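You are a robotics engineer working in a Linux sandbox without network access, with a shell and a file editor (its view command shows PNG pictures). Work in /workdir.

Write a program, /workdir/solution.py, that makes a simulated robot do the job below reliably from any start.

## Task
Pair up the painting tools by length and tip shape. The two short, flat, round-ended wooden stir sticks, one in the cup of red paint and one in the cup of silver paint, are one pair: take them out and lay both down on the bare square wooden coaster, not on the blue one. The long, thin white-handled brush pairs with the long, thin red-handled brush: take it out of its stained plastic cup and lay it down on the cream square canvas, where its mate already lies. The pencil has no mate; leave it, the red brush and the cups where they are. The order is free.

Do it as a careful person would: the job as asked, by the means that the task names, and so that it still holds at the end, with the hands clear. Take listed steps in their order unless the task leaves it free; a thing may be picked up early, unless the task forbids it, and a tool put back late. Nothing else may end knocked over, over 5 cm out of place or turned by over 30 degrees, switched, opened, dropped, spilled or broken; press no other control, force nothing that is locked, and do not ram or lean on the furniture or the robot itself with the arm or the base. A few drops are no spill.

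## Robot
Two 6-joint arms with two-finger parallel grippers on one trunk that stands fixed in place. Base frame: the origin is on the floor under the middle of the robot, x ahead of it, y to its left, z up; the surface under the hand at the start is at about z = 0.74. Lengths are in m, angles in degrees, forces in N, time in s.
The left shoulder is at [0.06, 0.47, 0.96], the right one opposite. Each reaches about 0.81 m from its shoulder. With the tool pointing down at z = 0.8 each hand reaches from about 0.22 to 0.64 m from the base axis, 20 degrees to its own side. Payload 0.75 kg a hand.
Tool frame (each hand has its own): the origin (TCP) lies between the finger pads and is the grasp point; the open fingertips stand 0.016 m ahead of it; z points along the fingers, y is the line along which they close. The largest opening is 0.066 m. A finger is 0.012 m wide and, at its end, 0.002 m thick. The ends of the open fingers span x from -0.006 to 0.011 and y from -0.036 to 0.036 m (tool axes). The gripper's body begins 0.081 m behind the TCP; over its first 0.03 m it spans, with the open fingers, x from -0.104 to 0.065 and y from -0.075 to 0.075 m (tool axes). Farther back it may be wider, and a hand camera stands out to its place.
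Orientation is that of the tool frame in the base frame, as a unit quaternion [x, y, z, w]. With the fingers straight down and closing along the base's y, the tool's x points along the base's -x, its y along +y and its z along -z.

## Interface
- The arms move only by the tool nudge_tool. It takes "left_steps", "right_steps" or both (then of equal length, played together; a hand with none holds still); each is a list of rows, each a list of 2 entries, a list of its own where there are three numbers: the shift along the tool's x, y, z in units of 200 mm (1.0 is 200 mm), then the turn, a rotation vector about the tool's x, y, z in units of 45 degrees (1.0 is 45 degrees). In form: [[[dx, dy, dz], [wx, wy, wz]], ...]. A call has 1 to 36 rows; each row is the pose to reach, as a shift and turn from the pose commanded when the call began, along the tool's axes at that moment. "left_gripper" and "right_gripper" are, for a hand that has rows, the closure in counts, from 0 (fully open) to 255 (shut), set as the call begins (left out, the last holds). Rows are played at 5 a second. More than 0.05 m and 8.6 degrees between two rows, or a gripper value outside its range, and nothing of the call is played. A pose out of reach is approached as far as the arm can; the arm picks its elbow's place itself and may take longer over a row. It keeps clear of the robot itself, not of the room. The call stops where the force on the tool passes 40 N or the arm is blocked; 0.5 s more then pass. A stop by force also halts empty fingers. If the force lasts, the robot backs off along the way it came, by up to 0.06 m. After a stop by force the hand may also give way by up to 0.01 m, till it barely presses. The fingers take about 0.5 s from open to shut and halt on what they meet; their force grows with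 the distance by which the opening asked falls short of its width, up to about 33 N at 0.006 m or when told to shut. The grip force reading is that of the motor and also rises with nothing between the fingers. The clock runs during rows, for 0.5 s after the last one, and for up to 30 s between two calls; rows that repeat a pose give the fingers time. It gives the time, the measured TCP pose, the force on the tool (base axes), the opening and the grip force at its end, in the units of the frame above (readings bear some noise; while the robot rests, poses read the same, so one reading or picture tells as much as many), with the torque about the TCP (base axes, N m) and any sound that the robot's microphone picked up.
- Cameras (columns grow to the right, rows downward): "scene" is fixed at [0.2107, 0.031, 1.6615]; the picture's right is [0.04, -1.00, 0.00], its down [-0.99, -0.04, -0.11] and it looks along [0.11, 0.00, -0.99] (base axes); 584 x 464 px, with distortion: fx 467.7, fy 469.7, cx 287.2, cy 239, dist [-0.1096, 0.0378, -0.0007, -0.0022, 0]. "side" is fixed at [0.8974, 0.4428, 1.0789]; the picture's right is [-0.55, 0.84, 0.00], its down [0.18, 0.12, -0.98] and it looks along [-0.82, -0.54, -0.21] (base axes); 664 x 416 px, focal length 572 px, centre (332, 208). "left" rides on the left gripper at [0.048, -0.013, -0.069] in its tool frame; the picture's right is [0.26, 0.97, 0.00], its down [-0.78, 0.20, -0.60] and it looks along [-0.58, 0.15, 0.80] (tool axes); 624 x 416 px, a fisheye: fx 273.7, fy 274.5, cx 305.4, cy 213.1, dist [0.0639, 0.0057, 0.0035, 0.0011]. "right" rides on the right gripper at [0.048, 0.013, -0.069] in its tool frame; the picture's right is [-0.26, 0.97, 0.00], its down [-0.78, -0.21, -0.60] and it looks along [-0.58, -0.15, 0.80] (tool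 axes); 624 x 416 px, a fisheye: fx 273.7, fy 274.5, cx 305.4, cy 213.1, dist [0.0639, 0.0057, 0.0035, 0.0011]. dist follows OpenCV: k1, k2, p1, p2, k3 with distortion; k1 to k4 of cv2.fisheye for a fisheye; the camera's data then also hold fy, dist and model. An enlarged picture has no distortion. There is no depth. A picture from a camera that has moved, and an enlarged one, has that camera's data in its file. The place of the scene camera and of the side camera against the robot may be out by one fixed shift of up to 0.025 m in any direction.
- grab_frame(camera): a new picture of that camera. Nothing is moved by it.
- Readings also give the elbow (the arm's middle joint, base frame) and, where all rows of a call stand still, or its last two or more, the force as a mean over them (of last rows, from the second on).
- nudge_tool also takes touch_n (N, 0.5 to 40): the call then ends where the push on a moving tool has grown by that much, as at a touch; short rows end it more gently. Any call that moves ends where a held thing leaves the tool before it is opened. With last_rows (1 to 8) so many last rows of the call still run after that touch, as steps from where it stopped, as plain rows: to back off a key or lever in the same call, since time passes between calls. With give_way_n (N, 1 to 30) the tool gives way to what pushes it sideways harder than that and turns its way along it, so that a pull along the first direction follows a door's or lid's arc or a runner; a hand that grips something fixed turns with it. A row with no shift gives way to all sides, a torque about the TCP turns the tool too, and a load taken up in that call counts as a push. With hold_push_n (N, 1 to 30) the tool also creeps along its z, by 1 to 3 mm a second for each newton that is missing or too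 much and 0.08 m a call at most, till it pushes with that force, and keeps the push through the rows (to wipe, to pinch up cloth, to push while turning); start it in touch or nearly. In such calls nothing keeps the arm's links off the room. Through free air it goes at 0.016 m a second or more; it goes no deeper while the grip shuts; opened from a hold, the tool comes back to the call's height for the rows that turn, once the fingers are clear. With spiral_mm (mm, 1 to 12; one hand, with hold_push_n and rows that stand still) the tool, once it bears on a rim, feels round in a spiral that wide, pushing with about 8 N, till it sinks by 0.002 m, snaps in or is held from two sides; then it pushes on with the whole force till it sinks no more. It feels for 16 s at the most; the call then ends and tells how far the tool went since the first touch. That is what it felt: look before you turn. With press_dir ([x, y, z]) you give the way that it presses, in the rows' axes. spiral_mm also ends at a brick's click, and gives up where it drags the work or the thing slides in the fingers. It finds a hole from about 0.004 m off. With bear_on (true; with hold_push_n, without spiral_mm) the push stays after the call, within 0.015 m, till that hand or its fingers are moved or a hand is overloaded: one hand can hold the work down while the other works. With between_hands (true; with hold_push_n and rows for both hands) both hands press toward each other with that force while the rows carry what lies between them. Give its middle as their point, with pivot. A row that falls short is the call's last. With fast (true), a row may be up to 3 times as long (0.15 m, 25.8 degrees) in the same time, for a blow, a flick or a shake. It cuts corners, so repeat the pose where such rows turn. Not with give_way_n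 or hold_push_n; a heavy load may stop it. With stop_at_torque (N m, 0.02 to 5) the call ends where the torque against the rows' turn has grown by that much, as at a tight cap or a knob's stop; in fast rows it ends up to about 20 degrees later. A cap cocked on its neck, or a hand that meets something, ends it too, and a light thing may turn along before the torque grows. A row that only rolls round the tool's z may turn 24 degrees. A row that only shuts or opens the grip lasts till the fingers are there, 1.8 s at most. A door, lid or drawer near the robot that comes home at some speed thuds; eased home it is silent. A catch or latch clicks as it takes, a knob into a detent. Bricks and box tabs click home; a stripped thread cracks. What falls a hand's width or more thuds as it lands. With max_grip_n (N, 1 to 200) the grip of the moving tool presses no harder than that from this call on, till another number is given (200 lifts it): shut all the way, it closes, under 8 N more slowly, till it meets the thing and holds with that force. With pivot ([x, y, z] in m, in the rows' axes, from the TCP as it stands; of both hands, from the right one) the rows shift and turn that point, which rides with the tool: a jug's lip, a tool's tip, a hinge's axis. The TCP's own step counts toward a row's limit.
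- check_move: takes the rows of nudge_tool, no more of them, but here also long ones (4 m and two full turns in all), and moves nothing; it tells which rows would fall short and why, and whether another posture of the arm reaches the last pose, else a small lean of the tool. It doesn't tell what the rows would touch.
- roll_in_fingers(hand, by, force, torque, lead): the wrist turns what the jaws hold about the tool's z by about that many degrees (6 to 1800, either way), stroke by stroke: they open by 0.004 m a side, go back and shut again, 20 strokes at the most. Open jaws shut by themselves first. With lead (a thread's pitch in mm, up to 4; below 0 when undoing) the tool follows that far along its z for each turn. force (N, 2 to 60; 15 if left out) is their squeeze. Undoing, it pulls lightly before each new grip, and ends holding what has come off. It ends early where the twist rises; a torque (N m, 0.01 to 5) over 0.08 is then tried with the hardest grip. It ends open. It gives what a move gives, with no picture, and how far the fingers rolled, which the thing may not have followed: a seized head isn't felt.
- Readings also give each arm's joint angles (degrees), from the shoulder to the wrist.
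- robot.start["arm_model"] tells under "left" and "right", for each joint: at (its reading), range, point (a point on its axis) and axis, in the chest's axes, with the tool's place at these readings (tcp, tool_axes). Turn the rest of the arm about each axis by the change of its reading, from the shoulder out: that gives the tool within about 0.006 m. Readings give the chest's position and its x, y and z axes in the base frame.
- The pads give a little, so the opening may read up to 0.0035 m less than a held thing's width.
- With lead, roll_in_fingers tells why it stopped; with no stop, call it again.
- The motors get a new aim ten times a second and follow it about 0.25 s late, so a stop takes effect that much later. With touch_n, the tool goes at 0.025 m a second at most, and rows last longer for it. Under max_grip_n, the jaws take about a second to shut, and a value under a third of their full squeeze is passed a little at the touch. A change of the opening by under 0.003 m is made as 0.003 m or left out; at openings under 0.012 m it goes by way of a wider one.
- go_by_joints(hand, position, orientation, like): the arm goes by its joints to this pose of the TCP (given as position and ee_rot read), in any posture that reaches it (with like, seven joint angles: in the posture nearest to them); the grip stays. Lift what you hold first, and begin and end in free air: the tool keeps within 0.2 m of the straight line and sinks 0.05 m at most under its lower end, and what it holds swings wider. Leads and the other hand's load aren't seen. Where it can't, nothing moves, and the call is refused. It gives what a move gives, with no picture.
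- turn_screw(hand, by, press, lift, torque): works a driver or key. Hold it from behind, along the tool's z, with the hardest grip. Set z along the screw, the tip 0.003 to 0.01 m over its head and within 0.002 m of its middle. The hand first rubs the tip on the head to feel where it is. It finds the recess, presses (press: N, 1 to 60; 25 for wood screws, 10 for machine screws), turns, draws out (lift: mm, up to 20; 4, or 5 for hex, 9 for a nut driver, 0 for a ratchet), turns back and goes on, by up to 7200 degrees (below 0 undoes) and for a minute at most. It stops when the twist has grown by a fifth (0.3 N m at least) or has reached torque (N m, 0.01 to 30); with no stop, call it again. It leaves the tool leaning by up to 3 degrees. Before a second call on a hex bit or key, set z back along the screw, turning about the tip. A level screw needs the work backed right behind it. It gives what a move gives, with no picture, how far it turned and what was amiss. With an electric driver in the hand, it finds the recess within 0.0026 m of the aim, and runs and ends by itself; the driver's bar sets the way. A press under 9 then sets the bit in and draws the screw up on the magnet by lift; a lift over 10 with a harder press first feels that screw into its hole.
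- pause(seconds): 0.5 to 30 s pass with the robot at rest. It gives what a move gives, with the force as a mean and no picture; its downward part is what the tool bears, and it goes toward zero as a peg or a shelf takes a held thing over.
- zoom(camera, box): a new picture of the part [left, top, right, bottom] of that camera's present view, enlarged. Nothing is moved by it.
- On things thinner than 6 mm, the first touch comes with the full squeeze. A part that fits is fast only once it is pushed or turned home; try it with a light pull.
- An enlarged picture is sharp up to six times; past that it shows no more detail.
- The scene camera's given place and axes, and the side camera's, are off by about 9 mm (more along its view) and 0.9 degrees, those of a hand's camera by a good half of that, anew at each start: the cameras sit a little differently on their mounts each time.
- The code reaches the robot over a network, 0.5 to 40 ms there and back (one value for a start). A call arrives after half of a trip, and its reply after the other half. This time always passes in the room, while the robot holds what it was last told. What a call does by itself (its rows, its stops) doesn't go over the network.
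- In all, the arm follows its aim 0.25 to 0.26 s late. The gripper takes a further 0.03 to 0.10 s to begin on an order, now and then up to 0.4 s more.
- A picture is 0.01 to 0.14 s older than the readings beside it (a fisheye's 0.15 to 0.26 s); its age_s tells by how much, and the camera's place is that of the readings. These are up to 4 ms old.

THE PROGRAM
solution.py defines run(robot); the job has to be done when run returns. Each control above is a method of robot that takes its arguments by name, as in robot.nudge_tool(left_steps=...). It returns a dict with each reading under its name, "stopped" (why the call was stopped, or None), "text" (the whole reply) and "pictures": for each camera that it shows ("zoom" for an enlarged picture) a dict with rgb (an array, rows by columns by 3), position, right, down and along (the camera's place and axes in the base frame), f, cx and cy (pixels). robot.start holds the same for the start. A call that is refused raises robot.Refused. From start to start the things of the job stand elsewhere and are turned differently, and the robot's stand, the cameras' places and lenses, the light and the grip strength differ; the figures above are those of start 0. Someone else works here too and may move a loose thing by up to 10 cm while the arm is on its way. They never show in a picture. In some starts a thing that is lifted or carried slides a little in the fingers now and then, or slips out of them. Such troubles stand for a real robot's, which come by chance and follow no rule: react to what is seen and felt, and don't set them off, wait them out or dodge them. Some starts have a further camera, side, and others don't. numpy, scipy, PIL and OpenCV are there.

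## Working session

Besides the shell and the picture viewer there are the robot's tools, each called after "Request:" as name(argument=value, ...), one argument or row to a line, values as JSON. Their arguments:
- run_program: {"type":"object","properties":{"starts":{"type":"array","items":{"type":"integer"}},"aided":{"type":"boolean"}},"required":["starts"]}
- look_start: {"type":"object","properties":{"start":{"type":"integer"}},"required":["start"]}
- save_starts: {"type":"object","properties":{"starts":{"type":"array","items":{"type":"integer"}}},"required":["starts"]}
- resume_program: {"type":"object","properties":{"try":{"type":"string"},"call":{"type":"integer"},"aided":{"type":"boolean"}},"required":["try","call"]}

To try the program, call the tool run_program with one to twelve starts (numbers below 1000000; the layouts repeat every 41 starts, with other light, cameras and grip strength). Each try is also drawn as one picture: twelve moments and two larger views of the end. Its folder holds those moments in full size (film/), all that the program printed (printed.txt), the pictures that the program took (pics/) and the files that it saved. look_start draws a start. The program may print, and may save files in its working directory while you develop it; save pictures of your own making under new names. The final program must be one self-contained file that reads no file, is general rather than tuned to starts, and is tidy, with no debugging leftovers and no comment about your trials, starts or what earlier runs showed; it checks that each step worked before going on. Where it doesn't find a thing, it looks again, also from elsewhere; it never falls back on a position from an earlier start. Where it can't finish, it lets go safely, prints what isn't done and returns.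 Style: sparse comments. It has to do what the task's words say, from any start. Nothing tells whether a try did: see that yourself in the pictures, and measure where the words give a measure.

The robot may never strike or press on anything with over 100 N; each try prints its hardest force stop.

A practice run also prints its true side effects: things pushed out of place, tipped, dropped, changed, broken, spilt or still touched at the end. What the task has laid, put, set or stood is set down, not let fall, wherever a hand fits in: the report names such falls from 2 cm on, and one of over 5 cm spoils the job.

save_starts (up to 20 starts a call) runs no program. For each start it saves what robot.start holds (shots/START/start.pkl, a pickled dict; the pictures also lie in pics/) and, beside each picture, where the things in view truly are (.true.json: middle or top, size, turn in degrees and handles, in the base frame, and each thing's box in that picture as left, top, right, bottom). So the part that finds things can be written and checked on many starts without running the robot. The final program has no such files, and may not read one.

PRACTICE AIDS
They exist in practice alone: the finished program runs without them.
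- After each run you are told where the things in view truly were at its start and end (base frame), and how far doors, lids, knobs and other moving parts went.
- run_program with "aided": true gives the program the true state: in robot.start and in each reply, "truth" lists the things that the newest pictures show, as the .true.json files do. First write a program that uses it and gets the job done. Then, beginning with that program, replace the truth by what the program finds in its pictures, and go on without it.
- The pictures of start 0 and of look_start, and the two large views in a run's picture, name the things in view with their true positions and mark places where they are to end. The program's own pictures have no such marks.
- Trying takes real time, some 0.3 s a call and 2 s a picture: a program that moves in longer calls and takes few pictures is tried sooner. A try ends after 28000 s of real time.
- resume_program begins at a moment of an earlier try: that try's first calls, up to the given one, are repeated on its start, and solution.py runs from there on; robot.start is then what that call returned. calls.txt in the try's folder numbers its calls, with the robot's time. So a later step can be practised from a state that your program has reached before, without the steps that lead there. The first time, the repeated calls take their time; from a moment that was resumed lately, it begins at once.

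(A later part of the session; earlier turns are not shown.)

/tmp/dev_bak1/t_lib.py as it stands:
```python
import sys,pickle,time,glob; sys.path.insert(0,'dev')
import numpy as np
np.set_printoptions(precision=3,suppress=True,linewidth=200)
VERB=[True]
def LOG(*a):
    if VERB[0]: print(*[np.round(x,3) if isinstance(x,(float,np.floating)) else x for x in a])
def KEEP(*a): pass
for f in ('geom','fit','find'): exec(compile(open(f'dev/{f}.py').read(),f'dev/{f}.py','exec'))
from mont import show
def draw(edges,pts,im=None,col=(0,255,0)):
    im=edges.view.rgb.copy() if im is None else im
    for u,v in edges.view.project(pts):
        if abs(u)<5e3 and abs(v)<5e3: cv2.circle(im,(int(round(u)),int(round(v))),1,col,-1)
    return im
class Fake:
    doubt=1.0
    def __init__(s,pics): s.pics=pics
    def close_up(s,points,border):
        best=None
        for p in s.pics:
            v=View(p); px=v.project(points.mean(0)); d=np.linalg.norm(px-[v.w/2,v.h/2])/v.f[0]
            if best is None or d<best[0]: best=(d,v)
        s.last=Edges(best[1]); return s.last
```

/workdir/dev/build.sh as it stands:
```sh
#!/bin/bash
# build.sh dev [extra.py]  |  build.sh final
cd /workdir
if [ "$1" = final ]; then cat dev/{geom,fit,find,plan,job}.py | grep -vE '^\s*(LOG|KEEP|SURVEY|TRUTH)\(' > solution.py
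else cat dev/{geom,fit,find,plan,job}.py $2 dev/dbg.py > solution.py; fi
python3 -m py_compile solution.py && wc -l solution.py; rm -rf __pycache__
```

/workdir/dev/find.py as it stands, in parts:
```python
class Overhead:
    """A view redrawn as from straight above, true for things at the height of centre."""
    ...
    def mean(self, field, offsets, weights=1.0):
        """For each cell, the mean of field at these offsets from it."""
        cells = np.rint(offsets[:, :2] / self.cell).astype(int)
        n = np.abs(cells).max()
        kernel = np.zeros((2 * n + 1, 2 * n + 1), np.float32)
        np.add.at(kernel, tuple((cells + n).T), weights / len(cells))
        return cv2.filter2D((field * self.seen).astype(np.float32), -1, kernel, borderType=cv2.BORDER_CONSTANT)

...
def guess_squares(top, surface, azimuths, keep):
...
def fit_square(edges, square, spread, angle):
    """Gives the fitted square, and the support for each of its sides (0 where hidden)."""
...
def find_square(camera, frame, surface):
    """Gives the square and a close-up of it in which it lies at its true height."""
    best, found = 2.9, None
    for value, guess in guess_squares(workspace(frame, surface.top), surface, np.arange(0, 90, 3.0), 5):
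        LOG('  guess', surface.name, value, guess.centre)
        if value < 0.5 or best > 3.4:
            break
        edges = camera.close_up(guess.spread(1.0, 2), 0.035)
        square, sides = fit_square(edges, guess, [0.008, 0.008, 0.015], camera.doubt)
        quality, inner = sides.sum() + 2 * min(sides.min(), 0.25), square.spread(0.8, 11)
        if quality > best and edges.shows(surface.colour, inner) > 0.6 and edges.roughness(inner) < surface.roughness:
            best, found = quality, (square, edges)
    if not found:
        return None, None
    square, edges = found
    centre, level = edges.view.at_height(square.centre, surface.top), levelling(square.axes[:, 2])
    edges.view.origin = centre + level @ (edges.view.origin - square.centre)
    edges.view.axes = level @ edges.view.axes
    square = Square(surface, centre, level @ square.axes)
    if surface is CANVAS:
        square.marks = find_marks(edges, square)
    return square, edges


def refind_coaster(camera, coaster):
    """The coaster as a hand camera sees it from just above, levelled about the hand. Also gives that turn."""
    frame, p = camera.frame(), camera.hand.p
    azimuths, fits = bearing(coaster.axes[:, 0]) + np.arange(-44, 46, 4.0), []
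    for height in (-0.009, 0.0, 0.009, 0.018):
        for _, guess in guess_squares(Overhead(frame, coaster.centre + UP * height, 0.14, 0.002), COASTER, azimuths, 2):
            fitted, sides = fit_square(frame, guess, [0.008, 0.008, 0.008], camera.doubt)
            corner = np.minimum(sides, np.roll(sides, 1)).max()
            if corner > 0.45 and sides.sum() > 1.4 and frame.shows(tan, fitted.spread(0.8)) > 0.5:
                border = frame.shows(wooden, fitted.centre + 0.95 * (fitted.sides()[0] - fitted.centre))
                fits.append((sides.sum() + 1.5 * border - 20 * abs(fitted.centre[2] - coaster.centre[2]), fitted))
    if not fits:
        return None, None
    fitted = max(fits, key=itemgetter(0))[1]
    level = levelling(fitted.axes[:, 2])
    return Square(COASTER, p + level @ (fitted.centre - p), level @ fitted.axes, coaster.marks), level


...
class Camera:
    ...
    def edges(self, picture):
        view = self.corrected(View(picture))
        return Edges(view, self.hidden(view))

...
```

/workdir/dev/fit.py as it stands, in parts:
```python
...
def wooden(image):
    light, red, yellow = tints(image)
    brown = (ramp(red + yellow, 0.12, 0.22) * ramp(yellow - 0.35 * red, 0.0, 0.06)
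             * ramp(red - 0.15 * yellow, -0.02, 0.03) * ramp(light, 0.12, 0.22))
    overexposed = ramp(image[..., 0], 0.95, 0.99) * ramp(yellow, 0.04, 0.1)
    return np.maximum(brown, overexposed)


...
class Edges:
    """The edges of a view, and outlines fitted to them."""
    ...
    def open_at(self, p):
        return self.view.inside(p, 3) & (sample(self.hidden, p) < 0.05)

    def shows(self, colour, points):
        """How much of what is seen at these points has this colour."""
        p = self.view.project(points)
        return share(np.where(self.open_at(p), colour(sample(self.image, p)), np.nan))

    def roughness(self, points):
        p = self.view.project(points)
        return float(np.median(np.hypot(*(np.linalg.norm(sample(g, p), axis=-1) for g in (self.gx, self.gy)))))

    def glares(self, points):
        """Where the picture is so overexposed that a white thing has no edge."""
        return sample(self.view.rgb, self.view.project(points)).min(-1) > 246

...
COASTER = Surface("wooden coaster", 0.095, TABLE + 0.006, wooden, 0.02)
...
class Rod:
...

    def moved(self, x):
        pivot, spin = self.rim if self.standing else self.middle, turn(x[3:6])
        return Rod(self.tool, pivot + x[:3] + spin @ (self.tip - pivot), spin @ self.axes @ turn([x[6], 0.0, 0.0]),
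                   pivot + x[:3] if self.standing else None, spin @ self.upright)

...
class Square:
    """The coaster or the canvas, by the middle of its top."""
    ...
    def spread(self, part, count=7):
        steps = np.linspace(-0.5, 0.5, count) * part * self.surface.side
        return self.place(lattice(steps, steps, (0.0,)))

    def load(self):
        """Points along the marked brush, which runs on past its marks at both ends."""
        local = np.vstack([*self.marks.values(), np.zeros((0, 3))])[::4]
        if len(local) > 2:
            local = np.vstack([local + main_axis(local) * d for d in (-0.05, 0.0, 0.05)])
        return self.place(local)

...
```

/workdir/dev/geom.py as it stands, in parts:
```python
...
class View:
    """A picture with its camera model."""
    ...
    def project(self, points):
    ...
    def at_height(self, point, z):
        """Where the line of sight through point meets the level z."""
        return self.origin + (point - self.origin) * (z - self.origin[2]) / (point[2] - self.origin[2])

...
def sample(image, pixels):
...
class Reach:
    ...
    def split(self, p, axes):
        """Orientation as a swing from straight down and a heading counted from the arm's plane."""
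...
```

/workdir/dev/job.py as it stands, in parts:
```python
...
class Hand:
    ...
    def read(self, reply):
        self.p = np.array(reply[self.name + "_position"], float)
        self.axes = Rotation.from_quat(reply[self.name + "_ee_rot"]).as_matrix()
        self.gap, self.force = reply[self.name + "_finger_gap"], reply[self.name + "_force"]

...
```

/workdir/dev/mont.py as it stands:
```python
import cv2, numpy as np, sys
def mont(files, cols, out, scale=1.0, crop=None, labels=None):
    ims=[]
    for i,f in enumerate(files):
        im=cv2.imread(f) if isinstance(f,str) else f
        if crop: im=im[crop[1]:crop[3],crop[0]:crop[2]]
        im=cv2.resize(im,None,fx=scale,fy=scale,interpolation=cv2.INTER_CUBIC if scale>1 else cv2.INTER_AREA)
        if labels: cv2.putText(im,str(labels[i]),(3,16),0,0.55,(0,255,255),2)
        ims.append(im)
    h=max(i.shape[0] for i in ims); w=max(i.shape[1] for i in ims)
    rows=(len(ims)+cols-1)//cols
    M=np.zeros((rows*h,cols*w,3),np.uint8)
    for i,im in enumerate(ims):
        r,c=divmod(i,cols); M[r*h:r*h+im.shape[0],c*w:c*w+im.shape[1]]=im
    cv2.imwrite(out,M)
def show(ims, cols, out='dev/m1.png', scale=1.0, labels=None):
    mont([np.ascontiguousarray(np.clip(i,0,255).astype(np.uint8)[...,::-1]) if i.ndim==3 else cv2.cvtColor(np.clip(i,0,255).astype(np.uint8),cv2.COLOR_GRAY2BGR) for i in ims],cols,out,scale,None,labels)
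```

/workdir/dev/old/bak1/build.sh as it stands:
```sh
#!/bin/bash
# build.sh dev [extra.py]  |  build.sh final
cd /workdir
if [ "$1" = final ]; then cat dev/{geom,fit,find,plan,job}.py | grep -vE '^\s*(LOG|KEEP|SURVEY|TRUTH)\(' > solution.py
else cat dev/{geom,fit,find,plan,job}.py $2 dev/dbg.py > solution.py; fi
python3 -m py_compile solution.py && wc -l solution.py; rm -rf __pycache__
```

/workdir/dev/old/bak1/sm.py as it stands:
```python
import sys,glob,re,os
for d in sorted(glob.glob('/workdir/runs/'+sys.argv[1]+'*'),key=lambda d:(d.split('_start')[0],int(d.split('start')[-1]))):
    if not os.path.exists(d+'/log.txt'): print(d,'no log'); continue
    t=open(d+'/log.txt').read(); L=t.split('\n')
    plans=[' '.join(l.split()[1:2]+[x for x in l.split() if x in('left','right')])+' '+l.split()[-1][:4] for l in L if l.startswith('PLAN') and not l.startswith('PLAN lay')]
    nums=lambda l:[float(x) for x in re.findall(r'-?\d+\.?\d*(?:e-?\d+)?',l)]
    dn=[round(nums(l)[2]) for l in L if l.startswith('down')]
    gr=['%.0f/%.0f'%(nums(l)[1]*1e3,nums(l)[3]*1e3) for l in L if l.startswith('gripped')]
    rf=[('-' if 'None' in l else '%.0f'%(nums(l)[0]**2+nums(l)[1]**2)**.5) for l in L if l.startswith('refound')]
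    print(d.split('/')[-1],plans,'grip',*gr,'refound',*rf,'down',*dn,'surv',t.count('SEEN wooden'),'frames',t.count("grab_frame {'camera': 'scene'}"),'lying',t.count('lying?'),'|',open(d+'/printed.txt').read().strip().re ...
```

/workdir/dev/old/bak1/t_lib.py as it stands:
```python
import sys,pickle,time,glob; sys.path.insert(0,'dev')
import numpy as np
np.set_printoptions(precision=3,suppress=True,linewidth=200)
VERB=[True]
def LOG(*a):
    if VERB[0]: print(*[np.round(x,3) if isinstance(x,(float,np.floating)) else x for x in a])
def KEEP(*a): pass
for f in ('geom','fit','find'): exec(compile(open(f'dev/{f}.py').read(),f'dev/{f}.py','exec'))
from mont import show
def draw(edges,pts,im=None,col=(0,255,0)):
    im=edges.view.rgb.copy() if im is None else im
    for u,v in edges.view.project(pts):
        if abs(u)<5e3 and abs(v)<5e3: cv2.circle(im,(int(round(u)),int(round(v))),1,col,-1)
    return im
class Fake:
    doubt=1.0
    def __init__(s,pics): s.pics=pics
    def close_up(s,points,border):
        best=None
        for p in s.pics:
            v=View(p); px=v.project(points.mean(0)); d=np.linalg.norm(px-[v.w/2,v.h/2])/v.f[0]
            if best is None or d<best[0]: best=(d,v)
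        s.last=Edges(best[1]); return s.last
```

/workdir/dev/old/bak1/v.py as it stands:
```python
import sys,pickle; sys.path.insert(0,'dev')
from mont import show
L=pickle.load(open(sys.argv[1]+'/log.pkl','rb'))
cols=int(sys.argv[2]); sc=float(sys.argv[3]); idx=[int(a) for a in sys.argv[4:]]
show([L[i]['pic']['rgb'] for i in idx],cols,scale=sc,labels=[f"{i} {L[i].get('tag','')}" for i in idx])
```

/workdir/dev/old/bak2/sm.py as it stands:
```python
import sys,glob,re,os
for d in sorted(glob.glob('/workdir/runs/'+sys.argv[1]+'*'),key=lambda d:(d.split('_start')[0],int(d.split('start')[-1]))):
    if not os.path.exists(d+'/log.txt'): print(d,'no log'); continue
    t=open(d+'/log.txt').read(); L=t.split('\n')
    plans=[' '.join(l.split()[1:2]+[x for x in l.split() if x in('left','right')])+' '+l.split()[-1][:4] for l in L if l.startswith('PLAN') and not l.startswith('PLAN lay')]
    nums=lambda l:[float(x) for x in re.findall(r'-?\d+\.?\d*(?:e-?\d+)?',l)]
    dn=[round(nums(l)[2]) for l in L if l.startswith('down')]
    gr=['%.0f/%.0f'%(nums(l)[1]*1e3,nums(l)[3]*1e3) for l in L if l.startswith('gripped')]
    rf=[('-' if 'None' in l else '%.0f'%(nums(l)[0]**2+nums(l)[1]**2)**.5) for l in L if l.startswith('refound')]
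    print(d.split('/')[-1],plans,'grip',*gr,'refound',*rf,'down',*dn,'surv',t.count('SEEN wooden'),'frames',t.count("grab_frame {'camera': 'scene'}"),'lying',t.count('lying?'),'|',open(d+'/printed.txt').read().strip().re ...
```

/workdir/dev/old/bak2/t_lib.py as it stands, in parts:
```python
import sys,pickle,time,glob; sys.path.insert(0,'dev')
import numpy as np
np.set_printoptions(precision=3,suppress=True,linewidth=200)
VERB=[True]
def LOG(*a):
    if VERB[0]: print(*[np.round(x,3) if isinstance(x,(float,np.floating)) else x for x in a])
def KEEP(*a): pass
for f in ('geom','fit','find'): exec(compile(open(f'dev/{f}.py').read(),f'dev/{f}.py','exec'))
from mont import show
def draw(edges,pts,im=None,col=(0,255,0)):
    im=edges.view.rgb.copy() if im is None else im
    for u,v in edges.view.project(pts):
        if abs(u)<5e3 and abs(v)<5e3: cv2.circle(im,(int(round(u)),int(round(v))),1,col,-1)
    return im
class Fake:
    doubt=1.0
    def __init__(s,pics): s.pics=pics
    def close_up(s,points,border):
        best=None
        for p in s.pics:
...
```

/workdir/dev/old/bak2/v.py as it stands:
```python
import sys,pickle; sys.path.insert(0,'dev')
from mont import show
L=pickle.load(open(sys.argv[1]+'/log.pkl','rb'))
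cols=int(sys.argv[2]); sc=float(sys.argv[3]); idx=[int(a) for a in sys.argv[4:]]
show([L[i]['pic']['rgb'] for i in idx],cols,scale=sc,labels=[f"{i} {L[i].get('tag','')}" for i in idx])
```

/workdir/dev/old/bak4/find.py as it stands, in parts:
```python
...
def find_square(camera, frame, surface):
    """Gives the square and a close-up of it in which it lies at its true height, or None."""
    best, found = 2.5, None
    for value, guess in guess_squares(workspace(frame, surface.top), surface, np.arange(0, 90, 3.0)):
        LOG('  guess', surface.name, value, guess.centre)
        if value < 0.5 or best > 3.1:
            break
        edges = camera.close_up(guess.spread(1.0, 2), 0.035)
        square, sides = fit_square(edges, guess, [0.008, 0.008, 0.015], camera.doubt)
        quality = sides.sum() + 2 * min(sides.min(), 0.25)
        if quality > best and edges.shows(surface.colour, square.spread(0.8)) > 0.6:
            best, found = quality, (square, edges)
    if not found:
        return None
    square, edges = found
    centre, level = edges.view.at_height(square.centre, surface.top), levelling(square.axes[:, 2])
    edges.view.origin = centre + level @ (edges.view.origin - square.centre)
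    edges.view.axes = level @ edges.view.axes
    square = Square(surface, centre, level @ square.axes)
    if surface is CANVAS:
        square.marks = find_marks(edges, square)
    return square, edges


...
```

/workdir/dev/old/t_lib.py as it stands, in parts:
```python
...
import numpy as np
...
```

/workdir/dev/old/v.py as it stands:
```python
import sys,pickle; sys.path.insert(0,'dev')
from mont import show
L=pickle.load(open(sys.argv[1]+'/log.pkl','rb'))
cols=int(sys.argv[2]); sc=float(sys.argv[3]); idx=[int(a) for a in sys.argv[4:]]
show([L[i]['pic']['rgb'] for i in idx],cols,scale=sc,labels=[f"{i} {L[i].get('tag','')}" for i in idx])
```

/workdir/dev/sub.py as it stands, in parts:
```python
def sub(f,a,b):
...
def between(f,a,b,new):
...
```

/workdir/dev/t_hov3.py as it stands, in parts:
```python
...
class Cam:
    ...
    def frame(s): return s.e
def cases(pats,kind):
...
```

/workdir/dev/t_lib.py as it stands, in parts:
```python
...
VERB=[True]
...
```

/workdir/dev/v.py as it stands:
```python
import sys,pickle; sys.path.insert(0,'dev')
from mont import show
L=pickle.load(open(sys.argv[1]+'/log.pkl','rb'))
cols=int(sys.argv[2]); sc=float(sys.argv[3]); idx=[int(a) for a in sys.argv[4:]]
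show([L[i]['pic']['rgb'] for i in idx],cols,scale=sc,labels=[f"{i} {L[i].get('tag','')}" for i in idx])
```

View /workdir/dev/m1.png

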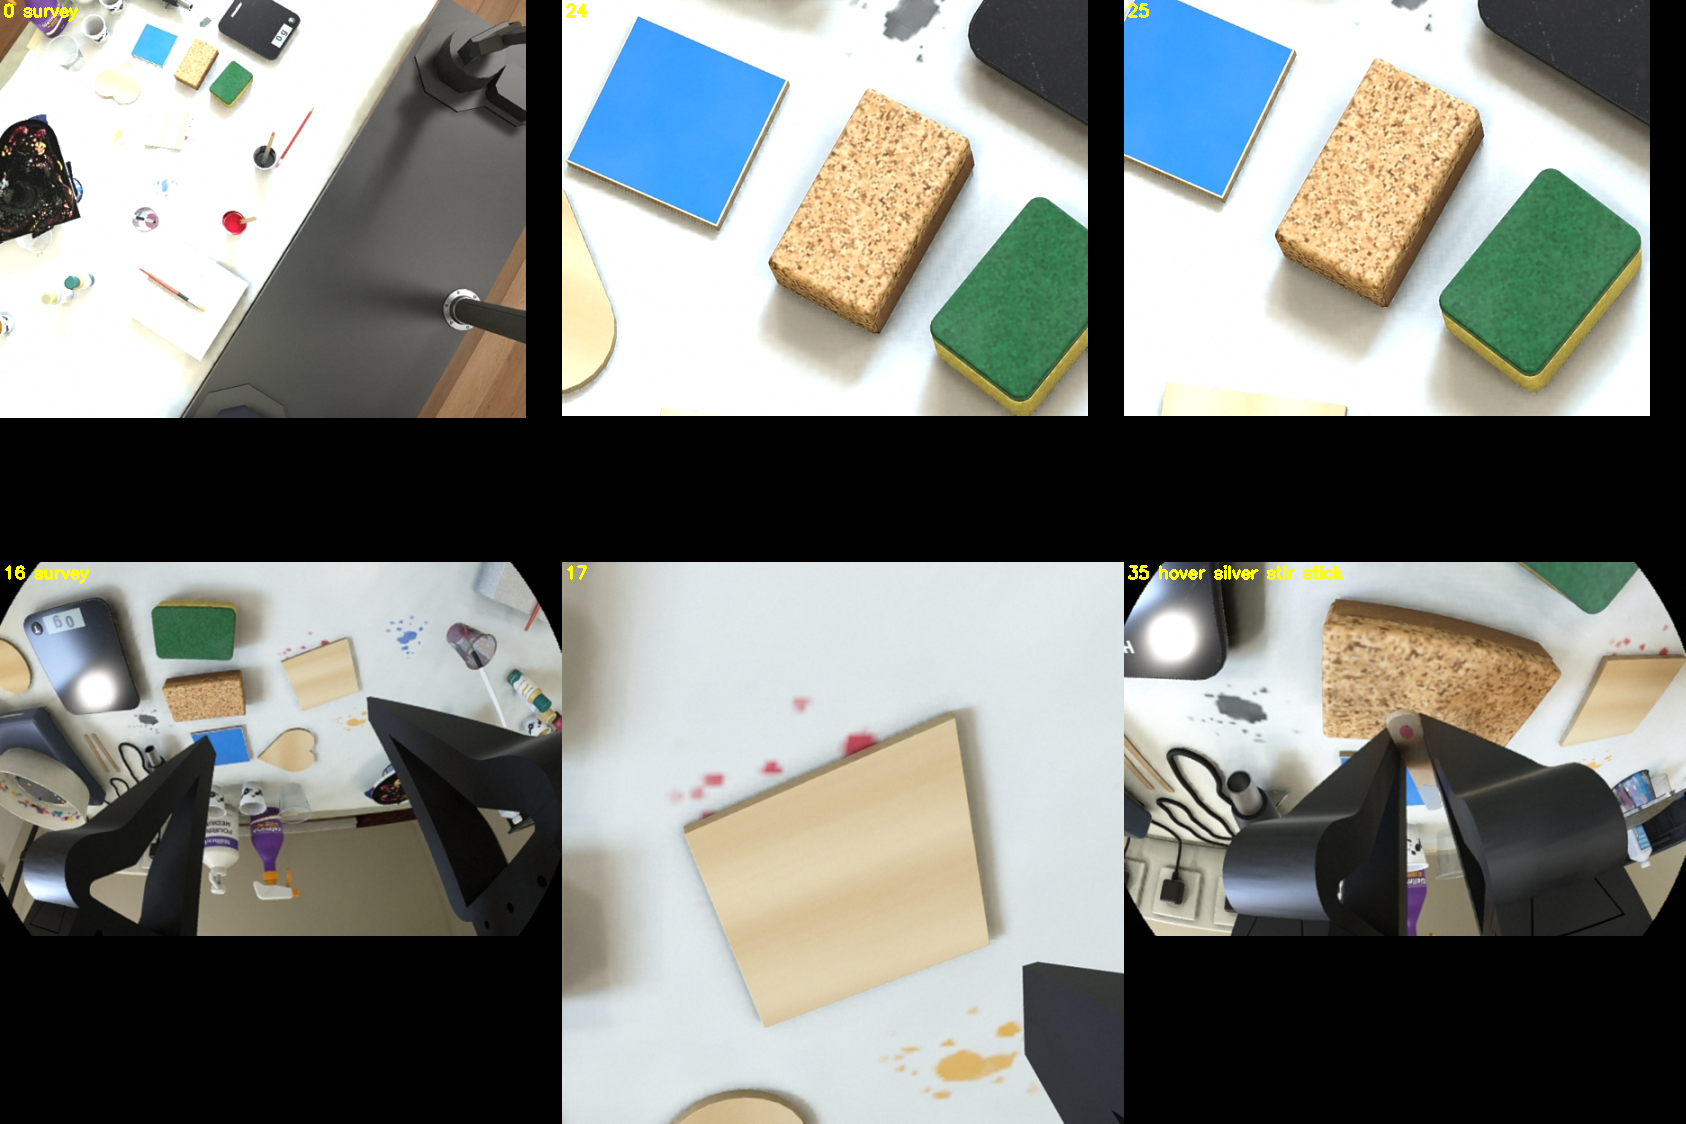

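```bash
cd /workdir; cat dev/sq_stats.py; ls runs | tr '\n' ' '; du -sh runs; df -h . | tail -1; cat dev/sub.py
```

```text
import glob,re,json,numpy as np
nums=lambda l:[float(x) for x in re.findall(r'-?\d+\.?\d*(?:e-?\d+)?',l)]
N={'wooden':'square coaster','canvas':'stretched canvas'}
rows=[]
for d in sorted(glob.glob('runs/0[0-9]*')):
    try: L=open(d+'/log.txt').read().split('\n')
    except: continue
    if int(d[5:8])<9: continue
    s=int(d.split('start')[-1])%41
    T=json.load(open(f'shots/{s}/pics/000_scene.true.json')); T=T['things'] if isinstance(T,dict) else T
    T={t['name']:t for t in T}
    for i,l in enumerate(L):
        if l.startswith('  square') and 'zoom' in L[i-1]:
            cam=re.search(r"'camera': '(\w+)'",L[i-1]).group(1); k=l.split()[1]; n=nums(l)
            if N[k] not in T: continue
            ok=np.hypot(n[0]-T[N[k]]['centre'][0],n[1]-T[N[k]]['centre'][1])<0.05
            sd=np.array(n[-5:-1]); rows.append((k,ok,cam[0],d[5:],L[i-1].split()[1],round(sd.sum()+2*min(sd.min(),.25),2),sd.round(2).tolist(),round(n[-1],2)))
for k in N:
    for ok in (True,False):
      for scene in (True,False):
        R=[r for r in rows if r[0]==k and r[1]==ok and (r[2]=='s')==scene and (ok or r[-1]>0.5)]
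        R.sort(key=lambda r:r[5]*(1 if ok else -1)); seen=set(); print(k,ok,'scene' if scene else 'hand',len(R))
        for r in R:
            if r[3].split('start')[1] not in seen and len(seen)<5: seen.add(r[3].split('start')[1]); print('   ',*r[2:])
003_start0 004_start0 004_start1 004_start10 004_start15 004_start2 004_start4 005_start0 006_start1 006_start2 006_start3 006_start4 006_start5 006_start6 007_start7 008_start7 008_start8 008_start9 009_start10 009_start11 009_start12 009_start13 009_start14 009_start15 010_start16 010_start17 010_start18 010_start19 010_start20 010_start21 010_start22 010_start23 010_start24 010_start25 011_start21 012_start21 013_start21 014_start13 014_start16 014_start20 014_start21 015_start13 015_start4 016_start13 017_start13 017_start4 017_start45 017_start54 018_start4 019_start13 019_start16 019_start20 019_start21 020_start13 020_start2 020_start21 020_start26 020_start27 020_start7 021_start28 021_start29 021_start41 021_start42 021_start43 021_start44 021_start46 021_start47 021_start48 021_start49 021_start50 021_start51 022_start2 023_start2 023_start21 023_start27 023_start3 023_start7 023_start9 024_start52 024_start53 024_start55 024_start56 024_start57 024_start58 024_start59 024_start60 024_start61 024_start62 024_start63 024_start64 031_start135 031_start137 031_start206 032_start106 032_start126 032_start137 032_start148 032_start206 032_start87 12G	runs
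/dev/vda        252G   14G   68G  17% /
def sub(f,a,b):
    f='/workdir/dev/'+f+'.py'; s=open(f).read(); assert s.count(a)==1,(f,a,s.count(a)); open(f,'w').write(s.replace(a,b))
def between(f,a,b,new):
    f='/workdir/dev/'+f+'.py'; s=open(f).read(); assert s.count(a)==1,(f,a,s.count(a)); i=s.index(a); j=s.index(b,i); open(f,'w').write(s[:i]+new+s[j:])
```

```bash
cd /workdir; cat > dev/t_rough.py <<'EOF'
exec(open('dev/t_lib.py').read())
import re,json,os
from multiprocessing import Pool
VERB[0]=False
nums=lambda l:[float(x) for x in re.findall(r'-?\d+\.?\d*(?:e-?\d+)?',l)]
def one(d):
    try: L=open(d+'/log.txt').read().split('\n'); K=pickle.load(open(d+'/log.pkl','rb'))
    except: return []
    s=int(d.split('start')[-1])%41
    T=json.load(open(f'shots/{s}/pics/000_scene.true.json')); T=T['things'] if isinstance(T,dict) else T
    T={t['name']:t for t in T}; c=np.array(T['square coaster']['centre'])
    out=[]; n_hover=0
    for i,l in enumerate(L):
        if l.startswith('  square wooden') and 'zoom' in L[i-1]:
            k=int(L[i-1].split()[1]); E=Edges(View(K[k]['pic']))
            top=Overhead(E,E.view.at_height(E.view.origin+E.view.axes[:,2],COASTER.top),0.05)
            G=guess_squares(Overhead(E,top.points[20,20],0.12),COASTER,np.arange(0,90,3.0),3)
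            G.sort(key=lambda g:np.linalg.norm(g[1].centre-top.points[20,20]))
            sq,sides=fit_square(E,G[0][1],[0.008,0.008,0.015],1.0 if K[k]['cam']=='scene' else 4.0)
            inner=sq.spread(0.8,11); p=E.view.project(inner); w=wooden(sample(E.image,p))
            g=np.hypot(*(np.linalg.norm(sample(g,p),axis=-1) for g in (E.gx,E.gy)))
            ok=np.hypot(*(E.view.at_height(sq.centre,COASTER.top)-c)[:2])<0.055
            out.append((ok,K[k]['cam'][0],d[5:],k,round(sides.sum()+2*min(sides.min(),.25),2),round(w.mean(),2),round(np.median(g),3),round(np.median(g[w>0.5]),3) if (w>0.5).any() else 9, round(float((w*(g<0.02)).mean()),2)))
    return out
if __name__=='__main__':
    cv2.setNumThreads(1)
    R=sum(Pool(2).map(one,[d for d in sorted(glob.glob('runs/0*')) if int(d[5:8])>=20]),[])
    pickle.dump(R,open('/tmp/rough.pkl','wb'))
    T=[r for r in R if r[0]]; F=[r for r in R if not r[0] and r[4]>2.3 and r[5]>0.4]
    print(len(T),len(F))
    for j,n,sg in ((4,'quality',1),(5,'colour',1),(7,'rough',-1),(8,'smooth wood',1)):
        print(n); 
        for r in sorted(T,key=lambda r:sg*r[j])[:5]: print('  T',*r[1:])
        for r in sorted(F,key=lambda r:-sg*r[j])[:7]: print('  F',*r[1:])
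EOF
time python3 dev/t_rough.py
```

```text
38 5
quality
  T l 023_start2 73 0.02 0.0 0.004 9 0.0
  T l 023_start2 137 0.04 0.0 0.004 9 0.0
  T l 023_start2 266 0.04 0.0 0.004 9 0.0
  T l 023_start2 202 0.06 0.0 0.005 9 0.0
  T l 023_start2 330 0.08 0.0 0.004 9 0.0
  F r 023_start2 62 4.34 0.99 0.007 0.007 0.88
  F r 023_start2 191 4.34 0.99 0.007 0.007 0.88
  F r 023_start2 255 4.34 0.99 0.007 0.007 0.85
  F r 023_start2 126 4.33 0.99 0.007 0.007 0.88
  F r 023_start2 319 4.31 0.99 0.008 0.008 0.87
colour
  T l 023_start2 73 0.02 0.0 0.004 9 0.0
  T l 023_start2 137 0.04 0.0 0.004 9 0.0
  T l 023_start2 202 0.06 0.0 0.005 9 0.0
  T l 023_start2 266 0.04 0.0 0.004 9 0.0
  T l 023_start2 330 0.08 0.0 0.004 9 0.0
  F r 023_start2 62 4.34 0.99 0.007 0.007 0.88
  F r 023_start2 126 4.33 0.99 0.007 0.007 0.88
  F r 023_start2 191 4.34 0.99 0.007 0.007 0.88
  F r 023_start2 255 4.34 0.99 0.007 0.007 0.85
  F r 023_start2 319 4.31 0.99 0.008 0.008 0.87
rough
  T l 023_start2 73 0.02 0.0 0.004 9 0.0
  T l 023_start2 137 0.04 0.0 0.004 9 0.0
  T l 023_start2 202 0.06 0.0 0.005 9 0.0
  T l 023_start2 266 0.04 0.0 0.004 9 0.0
  T l 023_start2 330 0.08 0.0 0.004 9 0.0
  F r 023_start2 62 4.34 0.99 0.007 0.007 0.88
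  F r 023_start2 126 4.33 0.99 0.007 0.007 0.88
  F r 023_start2 191 4.34 0.99 0.007 0.007 0.88
  F r 023_start2 255 4.34 0.99 0.007 0.007 0.85
  F r 023_start2 319 4.31 0.99 0.008 0.008 0.87
smooth wood
  T l 023_start2 73 0.02 0.0 0.004 9 0.0
  T l 023_start2 137 0.04 0.0 0.004 9 0.0
  T l 023_start2 202 0.06 0.0 0.005 9 0.0
  T l 023_start2 266 0.04 0.0 0.004 9 0.0
  T l 023_start2 330 0.08 0.0 0.004 9 0.0
  F r 023_start2 62 4.34 0.99 0.007 0.007 0.88
  F r 023_start2 126 4.33 0.99 0.007 0.007 0.88
  F r 023_start2 191 4.34 0.99 0.007 0.007 0.88
  F r 023_start2 319 4.31 0.99 0.008 0.008 0.87
  F r 023_start2 255 4.34 0.99 0.007 0.007 0.85
real	1m4.022s
user	1m58.153s
sys	0m4.800s
```

```bash
cd /workdir; python3 - <<'EOF'
s=open('dev/t_rough.py').read()
s=s.replace("E.view.origin+E.view.axes[:,2],","E.view.origin+E.view.axes@np.r_[(np.array([E.view.w,E.view.h])/2-E.view.c)/E.view.f,1],")
s=s.replace("if int(d[5:8])>=20]","if int(d[5:8])>=20 and d[5:]!='023_start2']")
open('dev/t_rough.py','w').write(s)
EOF
time python3 dev/t_rough.py
```

```text
319 81
quality
  T l 020_start21 247 1.95 0.61 0.005 0.006 0.59
  T l 031_start137 317 2.62 0.76 0.004 0.004 0.74
  T l 031_start137 1027 2.65 0.78 0.003 0.003 0.76
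  T l 031_start137 172 2.7 0.8 0.004 0.004 0.78
  T l 031_start137 459 2.75 0.83 0.003 0.004 0.81
  F r 023_start7 211 3.59 1.0 0.043 0.043 0.21
  F r 031_start137 1040 3.58 0.94 0.042 0.043 0.17
  F r 023_start7 281 3.51 0.99 0.046 0.046 0.21
  F r 031_start137 472 3.46 0.94 0.046 0.046 0.21
  F r 031_start137 330 3.45 0.94 0.044 0.045 0.21
  F r 020_start21 258 3.42 1.0 0.038 0.038 0.19
  F s 032_start206 187 3.2 0.73 0.036 0.052 0.05
colour
  T l 020_start21 247 1.95 0.61 0.005 0.006 0.59
  T l 031_start137 317 2.62 0.76 0.004 0.004 0.74
  T l 031_start137 1027 2.65 0.78 0.003 0.003 0.76
  T s 021_start29 29 4.26 0.8 0.005 0.005 0.67
  T l 031_start137 172 2.7 0.8 0.004 0.004 0.78
  F r 020_start21 258 3.42 1.0 0.038 0.038 0.19
  F r 023_start7 211 3.59 1.0 0.043 0.043 0.21
  F l 020_start21 268 2.45 0.99 0.005 0.005 0.95
  F r 023_start7 281 3.51 0.99 0.046 0.046 0.21
  F l 031_start137 1050 2.8 0.99 0.003 0.003 0.93
  F l 031_start137 316 2.32 0.98 0.003 0.003 0.94
  F l 031_start137 1026 2.31 0.98 0.003 0.003 0.94
rough
  T s 021_start46 30 4.1 0.85 0.008 0.008 0.68
  T s 021_start51 30 4.21 0.86 0.008 0.008 0.65
  T r 023_start27 223 4.38 1.0 0.008 0.008 1.0
  T s 024_start57 38 4.25 0.88 0.008 0.008 0.72
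  T s 032_start87 30 4.0 0.86 0.008 0.008 0.66
  F l 031_start137 316 2.32 0.98 0.003 0.003 0.94
  F l 031_start137 1026 2.31 0.98 0.003 0.003 0.94
  F l 031_start137 1050 2.8 0.99 0.003 0.003 0.93
  F s 031_start206 135 2.33 0.93 0.003 0.003 0.91
  F s 031_start206 237 2.36 0.93 0.003 0.003 0.91
  F s 032_start206 119 2.31 0.93 0.003 0.003 0.91
  F s 032_start206 127 2.35 0.93 0.003 0.003 0.91
smooth wood
  T l 020_start21 247 1.95 0.61 0.005 0.006 0.59
  T s 021_start43 36 4.29 0.85 0.005 0.005 0.63
  T s 020_start13 88 4.23 0.85 0.005 0.006 0.64
  T s 021_start47 29 4.11 0.85 0.006 0.007 0.64
  T s 021_start51 30 4.21 0.86 0.008 0.008 0.65
  F l 020_start21 268 2.45 0.99 0.005 0.005 0.95
  F l 031_start137 316 2.32 0.98 0.003 0.003 0.94
  F l 031_start137 1026 2.31 0.98 0.003 0.003 0.94
  F l 020_start21 246 2.44 0.97 0.005 0.005 0.93
  F l 031_start137 1050 2.8 0.99 0.003 0.003 0.93
  F s 031_start206 135 2.33 0.93 0.003 0.003 0.91
  F s 031_start206 237 2.36 0.93 0.003 0.003 0.91
real	1m10.043s
user	1m47.561s
sys	0m3.281s
```

```bash
cd /workdir; python3 dev/v.py runs/031_start137 3 0.7 1050 316 317; cat dev/t_hov3.py
```

```text
exec(open('dev/t_plan.py').read())
VERB[0]=False
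class H: pass
class Cam:
    doubt=4.0
    def __init__(s,k):
        s.hand=H(); s.hand.p=k['p']; v=View(k['pic']); m=k['mount']
        v.origin=v.origin+k['axes']@m[:3]; v.axes=turn(k['axes']@m[3:])@v.axes
        s.e=Edges(v,finger_mask(v,k['p'],k['axes'],k['gap']))
    def frame(s): return s.e
def cases(pats,kind):
    for d in sorted(sum([glob.glob('runs/'+p+'*') for p in pats],[])):
        L=pickle.load(open(d+'/log.pkl','rb')); shift=np.zeros(3); sq={}; pic=sv=None
        for l in open(d+'/log.txt'):
            if l.startswith('  pic'):
                i=int(l.split()[1])
                if 'scene' not in l: pic=i
                if L[i]['tag']=='survey' and L[i]['cam']=='scene': sv=(i,shift)
            if l.startswith('register'):
                new=np.array(nums(l)[3:6])/1e3; sq={k:(c+new-shift,a) for k,(c,a) in sq.items()}; shift=new
            for s in (COASTER,CANVAS):
                if l.startswith('SEEN '+s.name): x=nums(l); sq[s]=(np.array(x[:3]),x[3])
            if l.startswith('refound') and (CANVAS if 'brush' in L[pic]['tag'] else COASTER) is kind:
                c,a=sq[kind]; square=Square(kind,c,turn(UP*np.radians(a)))
                if kind is CANVAS:
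                    VB=VERB[0]; VERB[0]=False
                    f=find_square(Fake([x['pic'] for x in L[sv[0]+1:sv[0]+5] if x['zoom']]),Edges(View(L[sv[0]]['pic'])),CANVAS)[0]
                    square=Square(kind,c,f.axes,f.marks); VERB[0]=VB
                yield d[5:],pic,L[pic],square,(None if 'None' in l else np.array(nums(l)[:3]))
if __name__=='__main__':
    kind=COASTER if sys.argv[1]=='co' else CANVAS; ims=[]; lab=[]
    for d,pic,k,square,old in cases(sys.argv[2:],kind):
        cam=Cam(k); new,level=(refind_coaster if kind is COASTER else refind_canvas)(cam,square)
        n=None if new is None else (new.centre-square.centre)*1e3
        if n is None or old is None or np.linalg.norm(n-old)>5:
            print(d,pic,old if old is None else old.round(),n if n is None else n.round(),None if n is None else np.degrees(turn_vector(level)).round(1))
            im=draw(cam.e,square.sides()[0],None,(255,0,0))
            if new is not None:
                back=lambda P:k['p']+(P-k['p'])@level
                im=draw(cam.e,back(np.vstack([new.sides()[0]]+[new.place(m[::6]) for m in new.marks.values()])),im)
            ims.append(im[:300,60:560]); lab.append(f'{d[9:]}:{pic}')
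        else: print('.',end='')
    if ims: show(ims[:12],3,scale=0.9,labels=lab)
```

View /workdir/dev/m1.png

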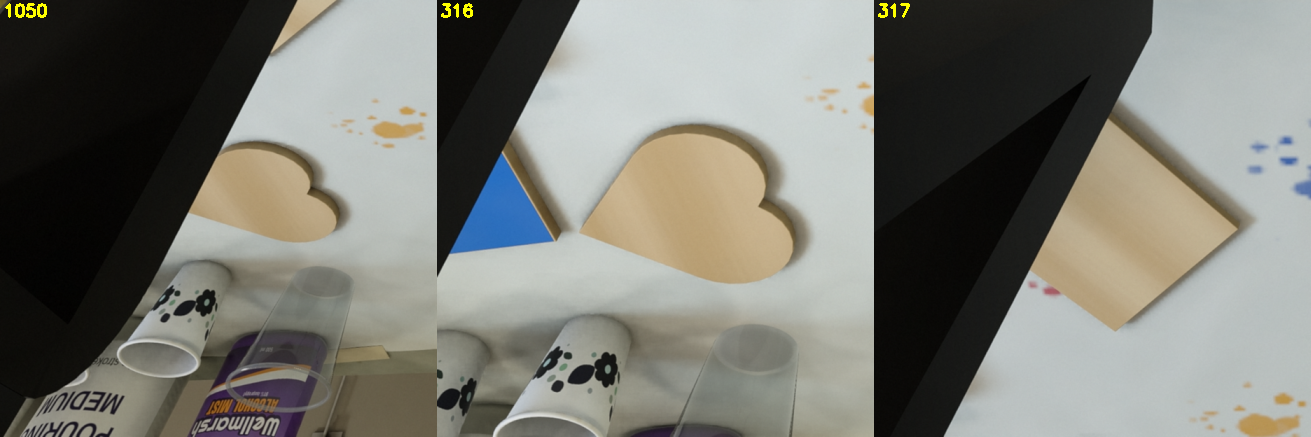

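```bash
cd /workdir; python3 - <<'EOF'
exec(open('dev/sub.py').read())
between('fit','    def roughness(self, points):','    def glares(','''    def roughness(self, colour, points):
        """How speckled the picture is at those points that have this colour."""
        p = self.view.project(points)
        p = p[self.open_at(p) & (colour(sample(self.image, p)) > 0.5)]
        slopes = np.hypot(*(np.linalg.norm(sample(g, p), axis=-1) for g in (self.gx, self.gy))) if len(p) else 0.0
        return float(np.median(slopes))

''')
sub('fit','''    def moved(self, x):
        return Square(self.surface''','''    def looks_right(self, edges, colour):
        inner = self.spread(0.8, 11)
        return edges.shows(colour, inner) > 0.55 and edges.roughness(colour, inner) < self.surface.roughness

    def moved(self, x):
        return Square(self.surface''')
sub('find','''        quality, inner = sides.sum() + 2 * min(sides.min(), 0.25), square.spread(0.8, 11)
        if quality > best and edges.shows(surface.colour, inner) > 0.6 and edges.roughness(inner) < surface.roughness:
''','''        quality = sides.sum() + 2 * min(sides.min(), 0.25)
        if quality > best and square.looks_right(edges, surface.colour):
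''')
sub('find','''sides.sum() > 1.4 and frame.shows(tan, fitted.spread(0.8)) > 0.5:''','''sides.sum() > 1.4 and fitted.looks_right(frame, tan):''')
EOF
cat > dev/t_hov4.py <<'EOF'
exec(open('dev/t_hov3.py').read().split("if __name__")[0])
rows=[]
for d,pic,k,square,old in cases(sys.argv[1:],COASTER):
    cam=Cam(k); new,level=refind_coaster(cam,square)
    n=None if new is None else (new.centre-square.centre)*1e3
    r=None
    if new is not None:
        back=lambda P:k['p']+(P-k['p'])@level
        inner=back(new.spread(0.8,11)); r=(round(cam.e.shows(tan,inner),2),round(cam.e.roughness(tan,inner),3)); rows.append(r)
    if n is None or old is None or np.linalg.norm(n-old)>5: print(d,pic,old if old is None else old.round(),n if n is None else n.round(),r)
rows=np.array(rows); print(len(rows),np.sort(rows[:,0])[:6],np.sort(rows[:,1])[-6:])
EOF
time (python3 dev/t_hov4.py 021 032 > /tmp/a.txt 2>&1 & python3 dev/t_hov4.py 024 031_start206 031_start135 > /tmp/b.txt 2>&1; wait); cat /tmp/a.txt /tmp/b.txt
```

```text
021_start28 28 [-4.  3.  3.] [-0. -8.  1.] (0.72, 0.006)
021_start47 19 [  7. -11.   0.] [  9. -11.  -9.] (1.0, 0.007)
032_start137 249 [-6.  5.  5.] [-12.   5.   5.] (0.95, 0.008)
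032_start148 28 [-11.  -7.   2.] [-6. -8.  2.] (0.97, 0.008)
032_start206 62 [ -1. -18.  -8.] [-44. 150.  21.] (0.9, 0.007)
032_start206 63 [  2. -16. -11.] None None
032_start206 149 [ 6. 11.  1.] [ 0. 10.  1.] (0.98, 0.008)
032_start206 185 [ 0. 11.  2.] [-4. -5.  2.] (0.97, 0.008)
38 [0.72 0.78 0.8  0.87 0.89 0.9 ] [0.008 0.009 0.009 0.009 0.009 0.009]
024_start56 26 [-9.  5.  3.] [-2.  3.  3.] (1.0, 0.006)
024_start56 34 [-5.  6.  6.] [-10.   6.   6.] (0.96, 0.008)
024_start57 36 [ 3. -8. -6.] [ -0. -16.  -3.] (0.9, 0.007)
031_start206 84 [29. -2.  2.] [128. 119.  22.] (0.85, 0.005)
29 [0.81 0.84 0.85 0.85 0.9  0.92] [0.008 0.008 0.008 0.009 0.009 0.009]
real	0m35.410s
user	0m59.098s
sys	0m1.259s
```

```bash
cd /workdir; dev/build.sh dev; cat dev/sm.py
```

```text
1711 solution.py
import sys,glob,re,os
nums=lambda l:[float(x) for x in re.findall(r'-?\d+\.?\d*(?:e-?\d+)?',l)]
for d in sorted(glob.glob('/workdir/runs/'+sys.argv[1]+'*'),key=lambda d:(d.split('_start')[0],int(d.split('start')[-1]))):
    if not os.path.exists(d+'/log.txt'): print(d,'no log'); continue
    t=open(d+'/log.txt').read(); L=t.split('\n'); ev=[]
    for l in L:
        w=l.split()
        if l.startswith('PLAN') and not l.startswith('PLAN lay'):
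            k=[i for i,x in enumerate(w) if x in('left','right')]
            ev.append('\n   '+w[1]+(' %s %s/%.0f/%s c%s'%(w[k[0]][0],w[k[0]+1],float(w[k[0]+2])*1e3,w[k[0]+3],w[-1][:4]) if k else ' NOPLAN(%s)'%w[-1]))
        if l.startswith('gripped'): n=nums(l); ev.append('g%.1f/%.0f/%.0f'%(n[0]*1e3,n[1]*1e3,n[3]*1e3))
        if l.startswith('refound'): ev.append('rf-' if 'None' in l else 'rf%.0f'%(nums(l)[0]**2+nums(l)[1]**2)**.5)
        if l.startswith('down'): ev.append('dn%.0f'%nums(l)[2])
        if l.startswith('DROP'): ev.append('DROP')
        if l.startswith('CRASH'): ev.append('CRASH')
        if l.startswith('TEXT') and ('stopped' in l or 'sound' in l): ev.append('['+l.split('|')[-1][:70]+']')
    out=' '.join(ev)
    print(d.split('/')[-1],'surv',t.count('SEEN wooden'),'frames',t.count("grab_frame {'camera': 'scene'}"),out if len(sys.argv)>2 else out.replace('\n  ',' |'))
```

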